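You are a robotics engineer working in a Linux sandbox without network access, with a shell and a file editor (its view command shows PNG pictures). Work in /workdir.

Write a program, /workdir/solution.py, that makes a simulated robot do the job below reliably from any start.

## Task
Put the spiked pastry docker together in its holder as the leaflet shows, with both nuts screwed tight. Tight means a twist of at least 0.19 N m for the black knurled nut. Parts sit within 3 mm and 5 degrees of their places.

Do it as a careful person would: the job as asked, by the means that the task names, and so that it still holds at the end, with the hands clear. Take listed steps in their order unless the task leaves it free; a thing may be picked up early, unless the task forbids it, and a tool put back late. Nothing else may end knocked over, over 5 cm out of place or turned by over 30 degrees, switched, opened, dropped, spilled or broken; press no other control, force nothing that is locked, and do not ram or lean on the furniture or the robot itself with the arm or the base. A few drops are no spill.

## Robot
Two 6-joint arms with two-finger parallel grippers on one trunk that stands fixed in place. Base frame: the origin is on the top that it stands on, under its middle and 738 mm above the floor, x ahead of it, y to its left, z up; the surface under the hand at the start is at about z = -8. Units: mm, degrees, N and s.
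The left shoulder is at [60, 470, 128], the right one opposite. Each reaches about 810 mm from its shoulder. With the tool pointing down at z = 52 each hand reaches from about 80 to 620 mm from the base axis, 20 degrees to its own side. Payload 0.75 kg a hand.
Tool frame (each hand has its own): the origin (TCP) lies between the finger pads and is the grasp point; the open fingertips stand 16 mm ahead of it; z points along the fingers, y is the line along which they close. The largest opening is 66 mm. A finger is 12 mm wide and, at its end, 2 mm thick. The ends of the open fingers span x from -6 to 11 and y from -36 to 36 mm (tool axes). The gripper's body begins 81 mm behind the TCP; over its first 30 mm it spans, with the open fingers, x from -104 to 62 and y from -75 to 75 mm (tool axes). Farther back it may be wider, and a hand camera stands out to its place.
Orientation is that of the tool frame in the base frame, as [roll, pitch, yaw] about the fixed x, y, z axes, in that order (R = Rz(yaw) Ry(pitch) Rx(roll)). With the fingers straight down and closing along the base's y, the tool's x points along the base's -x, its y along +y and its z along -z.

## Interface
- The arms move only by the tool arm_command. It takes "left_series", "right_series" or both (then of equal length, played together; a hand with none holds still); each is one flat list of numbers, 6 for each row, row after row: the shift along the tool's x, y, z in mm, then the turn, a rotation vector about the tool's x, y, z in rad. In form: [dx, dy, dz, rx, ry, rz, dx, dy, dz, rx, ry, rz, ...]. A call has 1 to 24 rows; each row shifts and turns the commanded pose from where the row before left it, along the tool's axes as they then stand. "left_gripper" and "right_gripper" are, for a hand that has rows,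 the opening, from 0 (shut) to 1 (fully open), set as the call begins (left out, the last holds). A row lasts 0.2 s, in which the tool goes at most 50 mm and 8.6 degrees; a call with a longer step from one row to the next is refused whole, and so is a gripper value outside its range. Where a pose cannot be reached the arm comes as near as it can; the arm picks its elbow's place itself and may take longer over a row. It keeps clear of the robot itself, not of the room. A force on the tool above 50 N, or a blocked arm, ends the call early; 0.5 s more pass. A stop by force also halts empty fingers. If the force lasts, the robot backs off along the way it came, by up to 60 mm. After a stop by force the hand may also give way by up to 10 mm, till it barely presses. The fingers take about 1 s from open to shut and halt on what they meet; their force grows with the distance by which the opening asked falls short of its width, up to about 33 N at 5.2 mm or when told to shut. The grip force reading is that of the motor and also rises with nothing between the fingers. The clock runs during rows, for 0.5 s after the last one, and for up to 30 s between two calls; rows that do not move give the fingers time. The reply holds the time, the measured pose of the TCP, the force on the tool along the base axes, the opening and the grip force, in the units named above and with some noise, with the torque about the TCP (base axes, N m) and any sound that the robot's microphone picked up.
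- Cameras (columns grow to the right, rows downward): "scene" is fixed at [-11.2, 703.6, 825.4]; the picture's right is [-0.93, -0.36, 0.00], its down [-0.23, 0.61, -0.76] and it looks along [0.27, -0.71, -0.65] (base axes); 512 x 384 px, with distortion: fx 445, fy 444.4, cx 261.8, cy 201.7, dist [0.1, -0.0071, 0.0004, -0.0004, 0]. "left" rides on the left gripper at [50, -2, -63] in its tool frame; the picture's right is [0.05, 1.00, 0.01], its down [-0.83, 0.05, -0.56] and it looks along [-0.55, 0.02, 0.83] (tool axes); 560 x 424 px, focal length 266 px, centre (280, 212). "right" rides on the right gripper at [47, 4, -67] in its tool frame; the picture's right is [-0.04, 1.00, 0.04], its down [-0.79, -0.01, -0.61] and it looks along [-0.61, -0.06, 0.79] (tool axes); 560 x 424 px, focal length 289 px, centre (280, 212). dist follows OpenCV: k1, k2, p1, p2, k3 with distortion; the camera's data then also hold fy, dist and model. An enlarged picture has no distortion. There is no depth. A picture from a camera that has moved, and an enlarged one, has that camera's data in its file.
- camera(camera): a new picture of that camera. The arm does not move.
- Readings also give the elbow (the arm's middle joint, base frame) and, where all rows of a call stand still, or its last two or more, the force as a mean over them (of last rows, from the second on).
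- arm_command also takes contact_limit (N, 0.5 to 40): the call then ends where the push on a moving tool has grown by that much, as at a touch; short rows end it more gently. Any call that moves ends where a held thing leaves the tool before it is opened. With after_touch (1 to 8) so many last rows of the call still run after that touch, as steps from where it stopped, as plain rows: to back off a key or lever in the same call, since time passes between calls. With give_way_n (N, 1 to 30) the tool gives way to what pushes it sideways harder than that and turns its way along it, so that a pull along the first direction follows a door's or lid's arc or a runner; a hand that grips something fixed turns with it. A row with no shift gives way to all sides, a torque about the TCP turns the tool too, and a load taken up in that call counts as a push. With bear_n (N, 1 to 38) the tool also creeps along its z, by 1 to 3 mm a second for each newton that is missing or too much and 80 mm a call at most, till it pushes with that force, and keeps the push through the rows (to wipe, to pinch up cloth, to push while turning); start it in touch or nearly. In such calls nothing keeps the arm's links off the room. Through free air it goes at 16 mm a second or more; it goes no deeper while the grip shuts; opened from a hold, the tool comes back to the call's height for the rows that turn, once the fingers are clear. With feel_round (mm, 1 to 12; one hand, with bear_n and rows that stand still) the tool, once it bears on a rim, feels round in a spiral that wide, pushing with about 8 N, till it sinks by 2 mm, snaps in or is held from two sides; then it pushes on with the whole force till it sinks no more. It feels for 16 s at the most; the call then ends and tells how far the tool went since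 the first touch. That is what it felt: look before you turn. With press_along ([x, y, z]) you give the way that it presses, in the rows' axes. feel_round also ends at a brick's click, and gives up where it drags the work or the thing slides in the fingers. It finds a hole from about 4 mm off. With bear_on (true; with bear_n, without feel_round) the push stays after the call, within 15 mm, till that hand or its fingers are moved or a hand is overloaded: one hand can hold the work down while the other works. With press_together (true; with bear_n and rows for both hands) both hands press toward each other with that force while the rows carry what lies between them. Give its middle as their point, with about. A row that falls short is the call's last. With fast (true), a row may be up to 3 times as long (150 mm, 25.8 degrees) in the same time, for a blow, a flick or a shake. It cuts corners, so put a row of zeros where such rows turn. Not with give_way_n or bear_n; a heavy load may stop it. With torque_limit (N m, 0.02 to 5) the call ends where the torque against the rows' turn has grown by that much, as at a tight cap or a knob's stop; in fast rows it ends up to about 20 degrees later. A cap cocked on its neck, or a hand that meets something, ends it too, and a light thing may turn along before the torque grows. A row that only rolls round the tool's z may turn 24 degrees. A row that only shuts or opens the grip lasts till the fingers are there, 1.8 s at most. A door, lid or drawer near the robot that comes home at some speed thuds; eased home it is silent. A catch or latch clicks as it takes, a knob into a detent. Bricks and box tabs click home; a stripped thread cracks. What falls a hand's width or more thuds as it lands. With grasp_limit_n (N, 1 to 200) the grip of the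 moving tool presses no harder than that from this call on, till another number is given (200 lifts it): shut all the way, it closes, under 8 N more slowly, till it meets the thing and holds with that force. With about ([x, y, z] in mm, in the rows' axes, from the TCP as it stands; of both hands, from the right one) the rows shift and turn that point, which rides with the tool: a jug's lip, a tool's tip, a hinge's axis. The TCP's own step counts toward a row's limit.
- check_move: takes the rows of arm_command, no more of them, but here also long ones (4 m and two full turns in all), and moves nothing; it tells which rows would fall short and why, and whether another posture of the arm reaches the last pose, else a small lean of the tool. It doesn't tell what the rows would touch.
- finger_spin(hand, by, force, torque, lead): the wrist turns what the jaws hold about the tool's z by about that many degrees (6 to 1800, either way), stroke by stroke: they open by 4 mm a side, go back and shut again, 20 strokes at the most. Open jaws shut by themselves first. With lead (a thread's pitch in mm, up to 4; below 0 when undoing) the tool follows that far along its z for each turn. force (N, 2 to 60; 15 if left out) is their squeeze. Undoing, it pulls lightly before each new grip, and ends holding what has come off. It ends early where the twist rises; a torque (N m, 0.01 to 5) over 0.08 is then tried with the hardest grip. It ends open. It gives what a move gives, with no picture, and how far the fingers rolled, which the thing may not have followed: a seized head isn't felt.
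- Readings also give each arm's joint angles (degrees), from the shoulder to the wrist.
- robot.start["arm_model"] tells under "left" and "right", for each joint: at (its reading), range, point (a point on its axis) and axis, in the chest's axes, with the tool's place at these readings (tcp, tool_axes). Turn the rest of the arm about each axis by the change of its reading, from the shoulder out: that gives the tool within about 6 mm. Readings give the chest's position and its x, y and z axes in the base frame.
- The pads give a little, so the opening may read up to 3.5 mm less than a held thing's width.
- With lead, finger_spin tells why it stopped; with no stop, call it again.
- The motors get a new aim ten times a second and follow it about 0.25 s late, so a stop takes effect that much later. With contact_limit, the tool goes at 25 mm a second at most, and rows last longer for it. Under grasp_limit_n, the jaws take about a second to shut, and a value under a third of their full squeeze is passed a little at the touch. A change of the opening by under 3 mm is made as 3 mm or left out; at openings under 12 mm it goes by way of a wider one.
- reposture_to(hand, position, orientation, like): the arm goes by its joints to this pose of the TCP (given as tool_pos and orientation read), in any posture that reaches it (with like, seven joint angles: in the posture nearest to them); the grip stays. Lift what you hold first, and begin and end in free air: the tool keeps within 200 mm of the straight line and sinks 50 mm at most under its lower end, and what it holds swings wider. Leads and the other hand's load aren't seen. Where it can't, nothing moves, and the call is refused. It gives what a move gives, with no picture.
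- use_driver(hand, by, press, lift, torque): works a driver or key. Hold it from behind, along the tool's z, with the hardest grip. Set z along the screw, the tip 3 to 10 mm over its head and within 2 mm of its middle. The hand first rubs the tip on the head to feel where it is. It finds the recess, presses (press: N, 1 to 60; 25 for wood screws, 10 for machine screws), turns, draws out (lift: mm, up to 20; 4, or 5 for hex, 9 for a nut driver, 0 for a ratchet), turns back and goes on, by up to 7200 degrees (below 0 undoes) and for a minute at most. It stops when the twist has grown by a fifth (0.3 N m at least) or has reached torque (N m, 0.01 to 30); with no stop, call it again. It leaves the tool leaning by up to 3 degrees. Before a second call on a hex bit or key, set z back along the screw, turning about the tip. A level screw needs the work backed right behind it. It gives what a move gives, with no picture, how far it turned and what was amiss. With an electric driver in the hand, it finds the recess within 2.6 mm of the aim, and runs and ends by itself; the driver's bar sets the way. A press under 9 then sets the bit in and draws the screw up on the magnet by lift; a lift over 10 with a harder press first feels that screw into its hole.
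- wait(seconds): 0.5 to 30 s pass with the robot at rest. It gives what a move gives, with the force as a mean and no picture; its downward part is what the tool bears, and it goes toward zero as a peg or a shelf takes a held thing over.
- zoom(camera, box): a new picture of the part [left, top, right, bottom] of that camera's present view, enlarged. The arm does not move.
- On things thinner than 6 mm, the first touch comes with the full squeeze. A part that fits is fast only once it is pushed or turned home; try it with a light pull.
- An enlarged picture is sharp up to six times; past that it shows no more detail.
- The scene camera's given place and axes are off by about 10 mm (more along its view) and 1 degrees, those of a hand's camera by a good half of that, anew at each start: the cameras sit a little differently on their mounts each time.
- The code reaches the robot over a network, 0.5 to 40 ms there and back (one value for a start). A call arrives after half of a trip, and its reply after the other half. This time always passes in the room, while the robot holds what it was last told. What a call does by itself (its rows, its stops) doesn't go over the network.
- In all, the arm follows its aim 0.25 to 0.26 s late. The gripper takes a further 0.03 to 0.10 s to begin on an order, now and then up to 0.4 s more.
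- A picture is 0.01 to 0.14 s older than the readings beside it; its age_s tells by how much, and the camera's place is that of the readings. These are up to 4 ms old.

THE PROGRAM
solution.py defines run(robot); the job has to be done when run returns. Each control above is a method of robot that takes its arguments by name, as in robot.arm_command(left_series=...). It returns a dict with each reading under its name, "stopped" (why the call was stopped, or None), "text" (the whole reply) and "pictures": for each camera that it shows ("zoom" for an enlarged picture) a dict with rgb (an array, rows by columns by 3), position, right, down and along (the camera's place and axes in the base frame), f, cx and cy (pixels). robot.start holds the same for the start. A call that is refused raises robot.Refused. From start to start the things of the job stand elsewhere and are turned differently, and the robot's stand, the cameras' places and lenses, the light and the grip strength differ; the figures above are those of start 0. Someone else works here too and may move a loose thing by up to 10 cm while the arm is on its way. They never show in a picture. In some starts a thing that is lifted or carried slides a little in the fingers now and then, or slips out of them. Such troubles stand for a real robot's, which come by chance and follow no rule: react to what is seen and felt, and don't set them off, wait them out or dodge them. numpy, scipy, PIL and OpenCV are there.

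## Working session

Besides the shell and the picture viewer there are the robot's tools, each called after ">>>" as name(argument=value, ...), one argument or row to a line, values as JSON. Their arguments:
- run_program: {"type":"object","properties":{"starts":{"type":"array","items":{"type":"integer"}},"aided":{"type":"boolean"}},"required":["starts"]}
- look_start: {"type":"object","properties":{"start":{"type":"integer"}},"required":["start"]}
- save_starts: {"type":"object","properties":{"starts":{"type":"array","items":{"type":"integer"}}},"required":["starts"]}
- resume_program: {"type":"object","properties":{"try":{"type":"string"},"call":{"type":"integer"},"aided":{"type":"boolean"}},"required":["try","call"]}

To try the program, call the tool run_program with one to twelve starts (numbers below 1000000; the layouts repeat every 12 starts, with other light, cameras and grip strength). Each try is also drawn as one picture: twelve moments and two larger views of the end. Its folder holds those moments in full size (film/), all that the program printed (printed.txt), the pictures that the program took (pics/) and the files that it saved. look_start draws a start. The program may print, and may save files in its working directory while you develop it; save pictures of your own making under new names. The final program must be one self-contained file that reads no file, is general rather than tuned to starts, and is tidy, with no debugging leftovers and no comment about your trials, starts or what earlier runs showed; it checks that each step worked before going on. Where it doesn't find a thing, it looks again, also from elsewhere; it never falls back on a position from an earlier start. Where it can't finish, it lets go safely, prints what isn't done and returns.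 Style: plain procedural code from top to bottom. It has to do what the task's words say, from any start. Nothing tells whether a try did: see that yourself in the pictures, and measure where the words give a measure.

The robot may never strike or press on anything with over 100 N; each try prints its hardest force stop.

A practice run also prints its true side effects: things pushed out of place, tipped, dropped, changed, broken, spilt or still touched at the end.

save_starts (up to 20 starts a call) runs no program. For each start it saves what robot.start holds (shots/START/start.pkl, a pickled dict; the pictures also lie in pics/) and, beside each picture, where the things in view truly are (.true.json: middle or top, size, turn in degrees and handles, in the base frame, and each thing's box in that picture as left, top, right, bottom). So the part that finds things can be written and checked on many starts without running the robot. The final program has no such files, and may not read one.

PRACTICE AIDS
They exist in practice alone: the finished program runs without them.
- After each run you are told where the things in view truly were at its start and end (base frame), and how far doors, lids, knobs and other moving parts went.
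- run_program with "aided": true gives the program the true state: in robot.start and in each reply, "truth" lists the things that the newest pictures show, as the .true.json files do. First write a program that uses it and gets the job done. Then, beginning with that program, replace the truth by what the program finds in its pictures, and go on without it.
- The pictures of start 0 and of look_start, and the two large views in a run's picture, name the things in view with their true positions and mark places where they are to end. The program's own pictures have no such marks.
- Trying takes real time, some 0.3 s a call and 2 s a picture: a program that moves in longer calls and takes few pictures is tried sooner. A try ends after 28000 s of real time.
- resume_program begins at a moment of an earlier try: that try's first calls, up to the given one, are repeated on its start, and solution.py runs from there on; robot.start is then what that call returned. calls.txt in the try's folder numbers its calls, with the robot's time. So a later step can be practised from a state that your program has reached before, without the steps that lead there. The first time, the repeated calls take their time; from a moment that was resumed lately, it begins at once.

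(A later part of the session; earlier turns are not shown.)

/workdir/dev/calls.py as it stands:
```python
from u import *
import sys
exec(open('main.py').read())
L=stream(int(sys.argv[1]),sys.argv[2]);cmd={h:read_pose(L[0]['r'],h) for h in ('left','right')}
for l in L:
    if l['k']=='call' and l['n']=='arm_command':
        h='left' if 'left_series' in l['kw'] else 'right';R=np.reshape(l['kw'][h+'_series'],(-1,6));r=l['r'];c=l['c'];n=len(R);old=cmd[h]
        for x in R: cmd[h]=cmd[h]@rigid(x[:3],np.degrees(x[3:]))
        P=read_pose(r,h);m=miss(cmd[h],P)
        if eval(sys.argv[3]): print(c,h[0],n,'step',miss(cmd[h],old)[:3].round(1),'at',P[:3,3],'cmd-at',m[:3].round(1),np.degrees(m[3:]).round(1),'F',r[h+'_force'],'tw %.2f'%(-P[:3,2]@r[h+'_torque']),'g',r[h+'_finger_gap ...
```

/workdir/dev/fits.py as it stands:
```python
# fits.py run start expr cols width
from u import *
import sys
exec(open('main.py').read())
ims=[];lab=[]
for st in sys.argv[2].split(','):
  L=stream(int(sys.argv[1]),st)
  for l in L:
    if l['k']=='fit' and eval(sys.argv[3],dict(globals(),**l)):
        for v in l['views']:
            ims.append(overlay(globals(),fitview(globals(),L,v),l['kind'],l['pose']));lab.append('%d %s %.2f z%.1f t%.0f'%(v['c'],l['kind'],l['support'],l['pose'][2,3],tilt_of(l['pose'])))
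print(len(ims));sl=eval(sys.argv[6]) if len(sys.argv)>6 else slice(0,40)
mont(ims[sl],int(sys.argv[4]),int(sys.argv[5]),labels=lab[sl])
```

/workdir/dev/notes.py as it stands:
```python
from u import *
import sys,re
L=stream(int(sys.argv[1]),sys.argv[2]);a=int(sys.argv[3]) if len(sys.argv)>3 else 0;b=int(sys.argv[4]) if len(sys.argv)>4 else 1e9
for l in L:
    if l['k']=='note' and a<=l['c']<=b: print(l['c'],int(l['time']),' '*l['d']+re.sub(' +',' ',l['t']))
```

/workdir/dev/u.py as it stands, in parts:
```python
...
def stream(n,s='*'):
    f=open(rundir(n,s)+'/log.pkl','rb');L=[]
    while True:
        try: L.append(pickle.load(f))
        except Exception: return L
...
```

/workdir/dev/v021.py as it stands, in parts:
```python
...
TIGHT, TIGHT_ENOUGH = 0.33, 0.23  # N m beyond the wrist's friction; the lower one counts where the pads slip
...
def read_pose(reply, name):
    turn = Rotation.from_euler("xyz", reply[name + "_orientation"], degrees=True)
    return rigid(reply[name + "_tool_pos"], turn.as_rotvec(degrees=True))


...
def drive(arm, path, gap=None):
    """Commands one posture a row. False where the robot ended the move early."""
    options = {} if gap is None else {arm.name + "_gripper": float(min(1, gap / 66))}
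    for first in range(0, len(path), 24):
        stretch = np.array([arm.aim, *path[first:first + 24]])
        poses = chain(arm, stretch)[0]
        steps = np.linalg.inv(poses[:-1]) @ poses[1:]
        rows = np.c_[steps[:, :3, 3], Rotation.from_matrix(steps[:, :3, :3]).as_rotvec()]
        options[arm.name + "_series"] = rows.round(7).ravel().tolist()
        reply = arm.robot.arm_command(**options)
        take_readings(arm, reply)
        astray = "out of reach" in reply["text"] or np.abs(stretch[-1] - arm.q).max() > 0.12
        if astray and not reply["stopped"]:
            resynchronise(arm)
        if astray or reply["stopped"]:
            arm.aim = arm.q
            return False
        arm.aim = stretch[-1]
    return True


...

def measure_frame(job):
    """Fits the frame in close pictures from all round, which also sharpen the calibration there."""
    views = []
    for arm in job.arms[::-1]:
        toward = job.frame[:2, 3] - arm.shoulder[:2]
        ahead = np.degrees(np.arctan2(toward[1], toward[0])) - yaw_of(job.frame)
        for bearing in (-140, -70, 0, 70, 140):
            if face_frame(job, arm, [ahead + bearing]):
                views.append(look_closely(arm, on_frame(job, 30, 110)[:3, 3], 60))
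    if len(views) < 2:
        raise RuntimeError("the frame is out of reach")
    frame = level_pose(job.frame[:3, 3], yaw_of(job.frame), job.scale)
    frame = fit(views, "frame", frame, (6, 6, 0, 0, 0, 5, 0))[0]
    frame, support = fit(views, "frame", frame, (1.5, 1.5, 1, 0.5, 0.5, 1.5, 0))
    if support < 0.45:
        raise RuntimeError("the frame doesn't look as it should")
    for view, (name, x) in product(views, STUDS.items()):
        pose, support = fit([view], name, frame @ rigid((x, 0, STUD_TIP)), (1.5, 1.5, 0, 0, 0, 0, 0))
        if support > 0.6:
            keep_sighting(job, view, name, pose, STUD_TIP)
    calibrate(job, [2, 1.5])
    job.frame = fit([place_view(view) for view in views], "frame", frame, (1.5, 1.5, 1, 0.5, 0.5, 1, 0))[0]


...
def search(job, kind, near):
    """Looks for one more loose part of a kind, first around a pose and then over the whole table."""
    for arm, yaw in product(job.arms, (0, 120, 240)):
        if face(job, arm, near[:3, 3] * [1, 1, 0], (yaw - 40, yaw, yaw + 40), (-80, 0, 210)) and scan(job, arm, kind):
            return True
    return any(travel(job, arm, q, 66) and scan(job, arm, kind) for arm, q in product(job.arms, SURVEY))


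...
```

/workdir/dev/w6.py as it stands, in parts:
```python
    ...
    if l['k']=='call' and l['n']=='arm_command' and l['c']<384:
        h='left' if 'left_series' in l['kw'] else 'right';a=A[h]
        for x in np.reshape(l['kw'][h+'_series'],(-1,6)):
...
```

```bash
cd /workdir/dev && cp main.py v021.py && cat > sum.py <<'EOF'
from u import *
import sys,re
for d in sorted(glob.glob('/workdir/runs/%03d_start*'%int(sys.argv[1]))):
    s=d.split('start')[-1]
    if len(sys.argv)>2 and s not in sys.argv[2].split(','): continue
    L=stream(int(sys.argv[1]),s);print('=====',s,end='');prev=None;tw=[]
    for l in L:
        if l['k']=='call' and l['n']=='arm_command':
            h='left' if 'left_series' in l['kw'] else 'right';r=l['r']
            tw.append(round(float(-Rot.from_euler('xyz',r[h+'_orientation'],degrees=True).as_matrix()[:,2]@r[h+'_torque']),2))
            for k in r:
                if 'reach' in k or k=='heard': print(f" [{l['c']} {r[k][:90]}]",end='')
            if np.linalg.norm(r[h+'_force'])>22: print(f" [{l['c']} F{np.linalg.norm(r[h+'_force']):.0f}]",end='')
        if l['k']!='note': continue
        t=re.sub(' +',' ',l['t']).strip();c=l['c']
        if t.startswith('scale') : print(' |',t[:t.index('>')+5],len(re.findall('<',t))-1,end='')
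        elif t.startswith(('> mount','> screw')): print('\n',c,t[2:],end=':')
        elif t.startswith('> pick'): print(' pick',t.split()[2][0],re.search(r'<(\S+ \S+ \S+)',t)[1],end='')
        elif t.startswith('> '):
            if t.split()[1] not in ('inspect','stroke','survey','measure_frame'): print(' '+t.split()[1],end='')
        elif t.startswith('< stroke'): print(' s%.2f'%np.median(tw[-10:]) if 'False' in t else f' TIGHT {tw[-8:]} fr {fr}',end='')
        elif t.startswith('< inspect'): print(' insp',re.sub(r' s\d.*| y\S+','',t[10:]),end='')
        elif t.startswith('< ') and 'False' in t: print(f' FAIL@{c}',end='')
        elif t.startswith('load'): print(' L' if 'True' in t else f' L?@{c}',end='')
        elif t.startswith(('lower False','settle False')): print(f' {t.split()[0]}!{c}',re.search(r'\[.*\]',t)[0],end='')
        elif t.startswith('travel') and 'False' in t: print(f' travel!{c}',end='')
        elif t.startswith(('STOP','cpu','*')): print(' ',c,t[:70],end='')
        if t.startswith('> stroke'): fr=t.split()[-1]
    print()
EOF
python3 sum.py 21
```

```text
===== 4 | scale 0.97 frame <303.9 -30.1 0.0 y-84 t0.0 s0.971> 95  10 | scale 0.97 frame <308.6 -28.0 -0.1 y-87 t0.5 s0.971> 106 10
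 195 mount wheel 0 34: pick r 195.5 -245.4 16.0 thread L L insp <307.4 -27.4 33.3 t0.5
 256 mount spacer 0 44: pick r 165.1 -175.5 10.0 thread L L insp <308.3 -26.6 42.6 t1.2
 308 mount wheel 0 60: pick r 246.7 44.9 16.0 thread L L insp <307.5 -28.7 58.2 t1.3
 366 mount spacer 0 70: pick r 130.1 39.7 10.0 thread L L insp <307.4 -27.7 67.5 t2.1
 437 mount wheel 0 86: pick r 236.3 -48.9 16.0 thread L L insp <308.3 -27.3 83.3 t0.3
 498 mount spacer 0 96: pick r 529.7 -219.2 10.0 thread L L L L?@562 insp <308.3 -28.8 93.0 t2.7
 569 mount wheel 0 112: pick l 377.4 130.8 16.0 thread L L insp <308.4 -27.2 108.8 t0.9
 621 mount side arm 30.0 122: pick r 195.7 -339.6 23.0 thread L lower!655 [ 0.89 1.22 -2.38] L insp <308.6 -57.4 117.7 t0.6
 664 mount nut 0 136: pick r 109.0 84.9 14.0 thread L lower!708 [ 2.26 1.13 -3.89] L L lower!723 [ 0.39 0.83 -3.13] L L lower!730 [ 0.65 -0.41 -12.57] L L L insp <307.3 -27.9 138.6 t0.7
 753 screw 0: s0.10 s0.10 s0.11 s0.11 s0.09 s0.11 s0.11 TIGHT [0.12, 0.13, 0.23, 0.26, 0.29, 0.38, 0.41, 0.44] fr 0.08 insp <308.0 -26.9 131.8 t0.9
 990 mount nut 60 136: pick r 406.4 -46.5 14.0 thread L L insp <310.7 -86.3 138.9 t1.2
 1030 screw 60: s0.11 s0.10 s0.11 s0.12 s0.11 s0.10 s0.11 TIGHT [0.07, 0.1, 0.23, 0.27, 0.33, 0.35, 0.44, 0.47] fr 0.09 insp <310.6 -85.4 131.7 t1.5  1276 cpu 31.92
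===== 6 | scale 0.98 frame <283.1 -68.0 0.0 y-94 t0.0 s0.985> 99  10 | scale 0.98 frame <287.3 -68.8 -0.1 y-96 t0.5 s0.985> 111 10
 192 mount wheel 0 34: pick r 146.1 -159.0 16.0 thread L L insp <286.6 -68.5 32.7 t1.4
 256 mount spacer 0 44: pick r 407.2 -54.5 10.0 thread L L insp <287.3 -68.0 42.8 t1.9
 316 mount wheel 0 60: pick r 213.4 -311.5 16.0 thread L L insp <286.4 -67.6 58.5 t1.6
 379 mount spacer 0 70: pick r 331.3 27.6 10.0 thread L L insp <287.2 -68.3 68.2 t2.1
 449 mount wheel 0 86: pick r 333.8 118.0 16.0 FAIL@462 pick r 207.7 163.7 16.0 thread L L insp <286.8 -67.6 84.2 t1.3
 524 mount spacer 0 96: pick r 131.7 21.9 10.0 thread L L insp <287.4 -67.2 94.1 t2.7
 569 mount wheel 0 112: pick r 334.4 118.2 15.8 thread L L insp <286.1 -67.5 109.7 t1.6
 627 mount side arm 30.0 122: pick r 213.1 -402.2 23.0 thread L L insp <283.5 -96.7 119.6 t0.8
 665 mount nut 0 136: pick r 337.6 -266.9 14.0 thread L L insp <286.1 -68.4 139.3 t1.3
 701 screw 0: s0.08 s0.09 s0.07 s0.08 s0.08 s0.06 TIGHT [0.14, 0.09, 0.07, 0.2, 0.26, 0.33, 0.4, 0.43] fr 0.06 insp <286.4 -68.6 133.0 t0.3
 891 mount nut 60 136: pick r 374.1 -152.0 14.0 thread L L insp <280.0 -127.6 139.2 t1.1
 929 screw 60: s0.08 s0.07 s0.08 s0.09 s0.07 s0.07 TIGHT [0.07, 0.06, 0.15, 0.27, 0.3, 0.35, 0.42, 0.5] fr 0.05 insp <279.9 -127.3 133.4 t1.1  1119 cpu 30.77
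===== 7 | scale 1.04 frame <290.0 25.3 0.0 y-90 t0.0 s1.038> 82  10 | scale 1.04 frame <294.9 25.6 -0.3 y-92 t0.3 s1.038> 102 10
 193 mount wheel 0 34: pick l 257.5 248.7 16.0 thread L L insp <294.7 27.3 35.9 t1.9
 254 mount spacer 0 44: pick l 375.2 187.0 10.0 thread L L insp <295.3 26.4 46.1 t1.7
 315 mount wheel 0 60: pick l 118.3 -73.7 16.0 thread L L insp <294.5 26.9 62.4 t1.2
 381 mount spacer 0 70: pick r 196.9 -235.8 10.0 thread L L insp <294.8 27.7 72.0 t3.5
 447 mount wheel 0 86: pick r 275.4 -416.0 16.0 thread L L travel!503 insp <294.3 26.0 89.8 t0.6
 503 mount spacer 0 96: pick r 145.9 -189.3 10.0 thread L settle!535 [ 1.09 1.88 -1.05] L L lower!573 [ 0.38 1.81 -2.38] L insp <294.1 25.7 99.5 t1.4
 581 mount wheel 0 112: pick l 407.6 49.6 16.0 thread L L insp <294.5 27.0 115.6 t0.9
 642 mount side arm 30.0 122: pick r 201.1 -137.5 23.0 thread L L insp <292.9 -5.6 126.1 t1.1
 699 mount nut 0 136: pick r 294.3 -254.7 14.0 thread L L insp <294.4 25.9 147.9 t0.3
 741 screw 0: s0.08 s0.09 s0.07 s0.07 s0.09 s0.08 s0.09 TIGHT [0.08, 0.12, 0.07, 0.28, 0.36, 0.37, 0.45, 0.44] fr 0.06 insp <294.8 25.9 141.2 t1.1
 970 mount nut 60 136: pick r 386.7 -65.0 14.0 thread L L insp <292.1 -36.3 147.7 t0.6
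 1023 screw 60: s0.11 s0.08 s0.09 s0.11 s0.10 s0.10 s0.08 TIGHT [0.1, 0.06, 0.08, 0.1, 0.32, 0.37, 0.41, 0.45] fr 0.06 insp <291.7 -36.1 140.9 t1.3  1251 cpu 31.57
```

View /workdir/runs/021_start7/film.png

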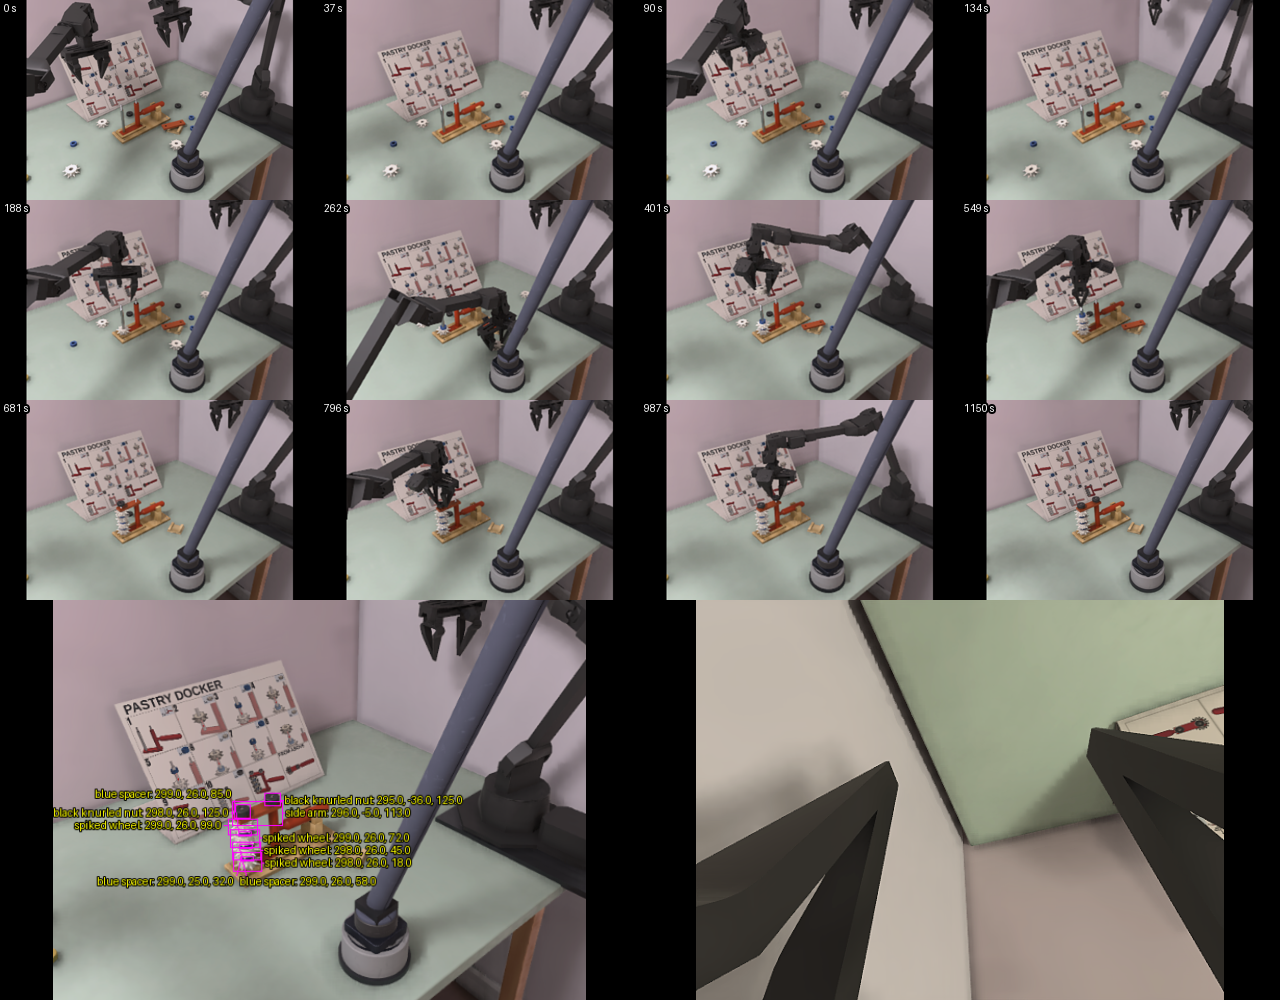

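```bash
cd /workdir/dev; for s in 4 6 7; do ls -l --time-style=+%H:%M ../runs/021_start$s | awk '{print $6,$7}' | tr '\n' ' '; echo; done; df -h /workdir | tail -1; du -sh ../runs/021_start4; python3 notes.py 21 6 449 463 | cut -c1-150;  python3 calls.py 21 6 "458<c<463" | sed 's/  */ /g'; python3 notes.py 21 7 499 545 | cut -c1-150; python3 calls.py 21 7 "500<c<505 or 526<c<536" q | sed 's/  */ /g'; python3 notes.py 21 4 680 750 | cut -c1-150; python3 calls.py 21 4 "700<c<709 or 726<c<732" | sed 's/  */ /g'
```

```text
  00:00 calls.txt 20:14 film 00:00 film.png 20:14 log.pkl 20:14 pics 20:14 printed.txt 19:43 solution.py 
  00:00 calls.txt 20:09 film 00:00 film.png 20:09 log.pkl 20:09 pics 20:09 printed.txt 19:43 solution.py 
  00:00 calls.txt 20:15 film 00:00 film.png 20:14 log.pkl 20:14 pics 20:14 printed.txt 19:43 solution.py 
/dev/vda        252G  4.5G   77G   6% /
150M	../runs/021_start4
449 369   < inspect <287.2 -68.3 68.2 y-96 t2.1 s0.985>
449 369  < mount None
449 369  > mount wheel 0 86
449 369   > pick right wheel<333.8 118.0 16.0 y12 t0.0 s0.985>
450 374    travel right True <332.8 113.6 49.1 y-122 t22.2 s1.000> [66. 51. 46. -2. 58. 7.]
452 375    lower True [1.55 0.23 1.45] push -1.5
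453 376    settle True [ 0.63 0.41 -0.58] push 0.5
461 382    lower True [3.63 0.8 0.22] push 1.0
462 383   < pick False
462 383   > pick right wheel<207.7 163.7 16.0 y39 t0.0 s0.985>
463 386    travel right True <206.9 159.3 57.9 y-96 t22.7 s1.000> [ 76. 51. 45. 5. 59. -12.]
459 r 1 step [ 0. -0.9 -5.4] at [330.1 123.5 28.6] cmd-at [-0.1 -0.7 5.9] [ 0.7 0.4 -0.4] F [-1.8, -5.5, 1.6] tw 0.02 g 65.6 
460 r 1 step [-0.5 0.1 -5.1] at [330.4 124.3 27.1] cmd-at [-0.9 -1.4 2.3] [ 0.6 0.5 -0.2] F [0.1, 0.9, 4.1] tw -0.02 g 65.6 
461 r 1 step [-0.8 -0.5 -3.9] at [325.8 122.9 18. ] cmd-at [ 2.8 -0.5 7.5] [ 1.1 0.2 -0.6] F [-5.6, -10.9, 1.0] tw -0.02 g 65.6 
462 r 4 step [-0.5 0. 50. ] at [325.2 120.8 47.6] cmd-at [ 3. 1.6 27.9] [ 2.7 -0.6 -0.3] F [-0.2, 1.6, -3.5] tw -0.01 g 65.6 
499 430   < thread True
499 430   > inspect right wheel 0 86
500 433    travel right True <277.6 16.9 178.6 y-152 t1.3 s1.000> [66. 41. 39. -0. 99. 37.]
503 438    travel right False <315.1 15.9 179.5 y-32 t1.9 s1.000> [ 63. 52. 18. -0. 110. -86.]
503 438   < inspect <294.3 26.0 89.8 y-93 t0.6 s1.038>
503 438  < mount None
503 438  > mount spacer 0 96
503 438   > pick right spacer<145.9 -189.3 10.0 y-2 t0.0 s1.038>
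504 443    travel right True <146.4 -188.0 69.0 y28 t1.2 s1.000> [ 73. -3. 128. -0. 52. -135.]
509 446    lower True [1.46 0.14 0.17] push 3.0
510 447    settle True [ 0.75 0.02 -1.62] push 1.4
516 451    lower True [-0.25 0.06 -0.55] push 1.9
519 454   < pick True
519 454   > thread right <294.9 26.7 99.3 y-93 t0.0 s1.038>
520 459    travel right True <289.9 30.2 182.0 y-62 t0.5 s1.000> [ 66. 48. 24. -0. 106. -53.]
521 459    load True <3.7 -0.2 6.0 y30 t1.7 s1.038> at <291.8 27.0 176.0 y-92 t2.0 s1.038> gap 21.6
523 461    lower True [-0.83 0.95 -0.17] push 4.1
535 470    settle False [ 1.09 1.88 -1.05] push -3.5
536 470    load True <3.7 -0.1 6.0 y30 t1.8 s1.038> at <293.7 24.8 155.5 y-93 t0.2 s1.038> gap 21.6
538 472    travel right True <293.6 32.3 169.4 y-62 t1.2 s1.000> [ 65. 46. 31. 1. 100. -53.]
539 472    load True <3.7 -0.3 6.1 y30 t2.1 s1.038> at <295.4 29.3 163.2 y-93 t1.6 s1.038> gap 21.6
541 474    lower True [-1.44 1.4 -0.65] push 2.1
502 r 17 step [43.8 -1.7 0. ] at [316. 22.8 181.9] cmd-at [ 0.7 -3.5 -0.2] [0.5 0.1 0.3] F [-3.6, -6.7, -2.5] tw -0.09 g 66.0 [62.6, 51.4, 0.0, 16.4, -0.1, 110.5, -85.8]
504 r 18 step [-171.4 -204.3 -120.6] at [ 145.9 -182.6 61. ] cmd-at [-0.5 -2.4 0. ] [0.7 0.2 0.8] F [0.5, 1.0, 2.1] tw -0.04 g 36.9 [73.4, -3.4, 0.0, 128.0, 0.0, 52.1, -135.1]
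527 r 1 step [ 0.2 -0.8 -0.1] at [292.7 35.2 153.8] cmd-at [ 2.4 -3. 21.6] [ 2.6 -1. 0.6] F [0.9, 4.7, -1.5] tw -0.04 g 21.6 [64.8, 42.2, 0.0, 39.6, 1.3, 94.3, -53.1]
528 r 1 step [0.5 0.3 0. ] at [292.7 35.1 155.1] cmd-at [ 2.8 -2.7 20.4] [ 2.7 -1.1 0.3] F [-2.5, -4.9, -4.5] tw -0.07 g 21.6 [64.8, 42.2, 0.0, 39.4, 1.2, 94.5, -53.5]
529 r 1 step [0.5 0.3 0.1] at [293. 34.8 155.9] cmd-at [ 3. -2.1 19.6] [ 2.8 -1.1 0.2] F [-2.7, -5.2, -4.1] tw -0.06 g 21.6 [64.8, 42.2, 0.0, 39.2, 1.1, 94.6, -53.5]
530 r 1 step [ 0.3 0.6 -3. ] at [294.4 37. 155.1] cmd-at [ 1.9 -3.6 17.4] [ 2.4 -0.8 0.1] F [4.7, 11.0, 3.4] tw -0.06 g 21.6 [64.8, 42.2, 0.0, 39.3, 1.0, 93.8, -53.5]
531 r 1 step [-0.7 -1. -0.1] at [294.8 37.1 152.4] cmd-at [ 0.8 -4.7 20. ] [ 2.2 -0.5 0.1] F [6.2, 13.0, 3.2] tw 0.00 g 21.6 [64.8, 42.2, 0.0, 39.8, 0.9, 93.4, -53.5]
532 r 1 step [-1. -1.1 -0.1] at [293.8 35.2 153.3] cmd-at [ 0.8 -3.9 18.9] [ 2.3 -0.4 0. ] F [2.5, 5.1, 0.7] tw -0.04 g 21.6 [64.8, 42.2, 0.0, 39.6, 0.9, 94.1, -53.5]
533 r 1 step [-0.3 0.2 0. ] at [293.7 36.2 152.9] cmd-at [ 0.6 -4.7 19.3] [ 2.1 -0.5 -0. ] F [5.8, 12.0, 3.0] tw 0.04 g 21.6 [64.8, 42.2, 0.0, 39.7, 1.1, 93.8, -53.4]
534 r 1 step [-0.2 -0.5 -0.1] at [293.2 36. 152.2] cmd-at [ 0.9 -5. 20. ] [ 2.1 -0.4 -0.1] F [5.5, 12.3, 3.1] tw 0.05 g 21.6 [64.8, 42.2, 0.0, 39.9, 1.1, 93.8, -53.4]
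535 r 1 step [ 0.1 -0.3 -0. ] at [292.3 33.7 153.8] cmd-at [ 1.9 -3. 18.4] [ 2.6 -0.7 -0.1] F [-3.2, -6.8, -3.5] tw 0.04 g 21.6 [64.8, 42.2, 0.0, 39.6, 1.2, 94.8, -53.4]
680 596    lower True [-0.63 -0.33 -0.03] push 4.7
683 600   < pick True
683 600   > thread right <307.8 -28.1 132.0 y-87 t0.0 s0.971>
684 603    travel right True <307.9 -23.2 164.1 y-71 t1.1 s1.000> [ 60. 33. 54. 1. 95. -47.]
685 603    load True <0.7 -0.2 5.1 y-0 t3.6 s0.971> at <308.3 -23.9 159.0 y-71 t2.6 s0.971> gap 24.1
689 607    lower True [-0.22 0.11 2.95] push 1.5
699 614    settle True [0.1 0.13 1.45] push -0.3
708 621    lower False [ 2.26 1.13 -3.89] push -2.4
709 621    load True <0.4 -0.5 5.8 y-0 t3.7 s0.971> at <305.7 -28.8 141.8 y-72 t0.3 s0.971> gap 24.1
711 623    travel right True <306.5 -29.5 176.9 y-72 t4.0 s1.000> [ 61. 33. 53. -2. 98. -46.]
712 623    load True <0.4 -0.4 5.7 y-0 t3.6 s0.971> at <307.2 -30.1 171.2 y-72 t0.5 s0.971> gap 24.1
717 627    lower True [ 0.27 -0.19 0.74] push 3.6
717 627    settle True [ 0.27 -0.19 0.74] push 3.6
723 631    lower False [ 0.39 0.83 -3.13] push -0.8
724 631    load True <0.4 -0.4 5.8 y-0 t3.8 s0.971> at <307.3 -29.0 141.7 y-72 t0.3 s0.971> gap 24.1
726 634    travel right True <306.8 -28.4 177.0 y-72 t4.1 s1.000> [ 61. 34. 52. -2. 99. -45.]
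727 634    load True <0.3 0.2 5.7 y-0 t3.9 s0.971> at <306.9 -29.1 171.3 y-72 t3.3 s0.971> gap 24.1
730 636    lower False [ 0.65 -0.41 -12.57] push -3.9
731 636    load True <0.5 -0.2 5.5 y-0 t3.8 s0.971> at <308.9 -27.7 161.4 y-71 t2.3 s0.971> gap 24.1
733 638    travel right True <311.8 -28.0 167.3 y-72 t4.6 s1.000> [ 60. 35. 51. -2. 99. -47.]
734 638    load True <0.5 -0.2 5.6 y-0 t3.2 s0.971> at <312.3 -28.8 161.8 y-71 t1.5 s0.971> gap 24.1
737 641    lower True [0.09 0.37 0.03] push 2.4
738 641    settle True [0.01 0.28 0.13] push 2.6
745 646    lower True [ 0.75 -0.82 0.44] push 1.9
745 646    lower True [ 0.75 -0.82 -0.56] push 1.9
746 646    load True <0.5 -0.4 5.6 y-0 t3.6 s0.971> at <305.9 -27.2 138.2 y-72 t0.7 s0.971> gap 24.1
749 649   < thread True
749 649   > inspect right nut 0 136
750 652    travel right True <288.8 -40.7 174.9 y-146 t1.0 s1.000> [61. 27. 63. 1. 93. 29.]
701 r 1 step [ 0.1 0.1 -2. ] at [309. -33.7 145.1] cmd-at [-2.7 -0.3 4.2] [ 0.7 -0. -0.4] F [5.1, 7.6, 1.4] tw 0.12 g 24.1 
702 r 1 step [-0.3 -0.5 -2. ] at [308.8 -34.1 143.3] cmd-at [-2.8 -0.4 4. ] [ 0.6 0.1 -0.2] F [4.3, 7.7, 1.8] tw 0.07 g 24.1 
703 r 1 step [-0.2 -0.2 -2. ] at [308.4 -34.9 141.7] cmd-at [-2.6 0.2 3.6] [ 0.8 -0. -0. ] F [0.7, 3.0, -0.1] tw -0.07 g 24.1 
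704 r 1 step [ 0.1 0.4 -2. ] at [309. -34.3 140.1] cmd-at [-3. -0.1 3.2] [0.8 0.1 0.1] F [4.8, 7.8, 3.2] tw -0.06 g 24.1 
705 r 1 step [-0.3 -0.1 -2. ] at [309. -34.3 140.1] cmd-at [-3.3 -0.1 1.2] [0.5 0.3 0.2] F [4.4, 7.5, 6.6] tw -0.07 g 24.1 
706 r 1 step [-0.3 -0.1 -2. ] at [308.9 -34.3 140.1] cmd-at [-3.5 -0.2 -0.8] [ 0.3 0.6 -0.1] F [3.0, 3.8, 3.9] tw -0.04 g 24.1 
707 r 1 step [-0.2 -0.1 -2. ] at [308.9 -34.3 140. ] cmd-at [-3.8 -0.3 -2.7] [-0. 0.8 -0.2] F [4.2, 7.6, 7.4] tw -0.04 g 24.1 
708 r 1 step [0.8 0.2 6. ] at [306.3 -35.5 140.4] cmd-at [-0.3 1.1 2.9] [ 0.6 0.1 -0.4] F [-2.8, -4.5, -2.4] tw -0.02 g 24.1 
728 r 2 step [ 2.1 0.7 -6.3] at [309.8 -33.9 162.7] cmd-at [ 0.9 -0. -0.6] [ 0.3 0.3 -0.4] F [-5.9, -9.6, -3.2] tw -0.11 g 24.1 
729 r 2 step [ 0.5 -0.5 -8. ] at [311.2 -32.2 159.2] cmd-at [ 0. -2.2 -5.1] [-0.2 0.4 -0.8] F [0.8, 1.4, 2.5] tw 0.09 g 24.1 
730 r 1 step [-0.5 0.5 8. ] at [310. -34. 160.1] cmd-at [0.7 0.1 2. ] [ 0.4 0.3 -0.4] F [-5.5, -8.5, -3.9] tw -0.06 g 24.1 
```

```bash
cd /workdir/dev && python3 fits.py 21 4 "(by[-2]=='check_load' and spread[3]>0 or by[-2]=='inspect' and kind=='studs') and c>530" 5 336 "slice(0,25)"
```

```text
27
```

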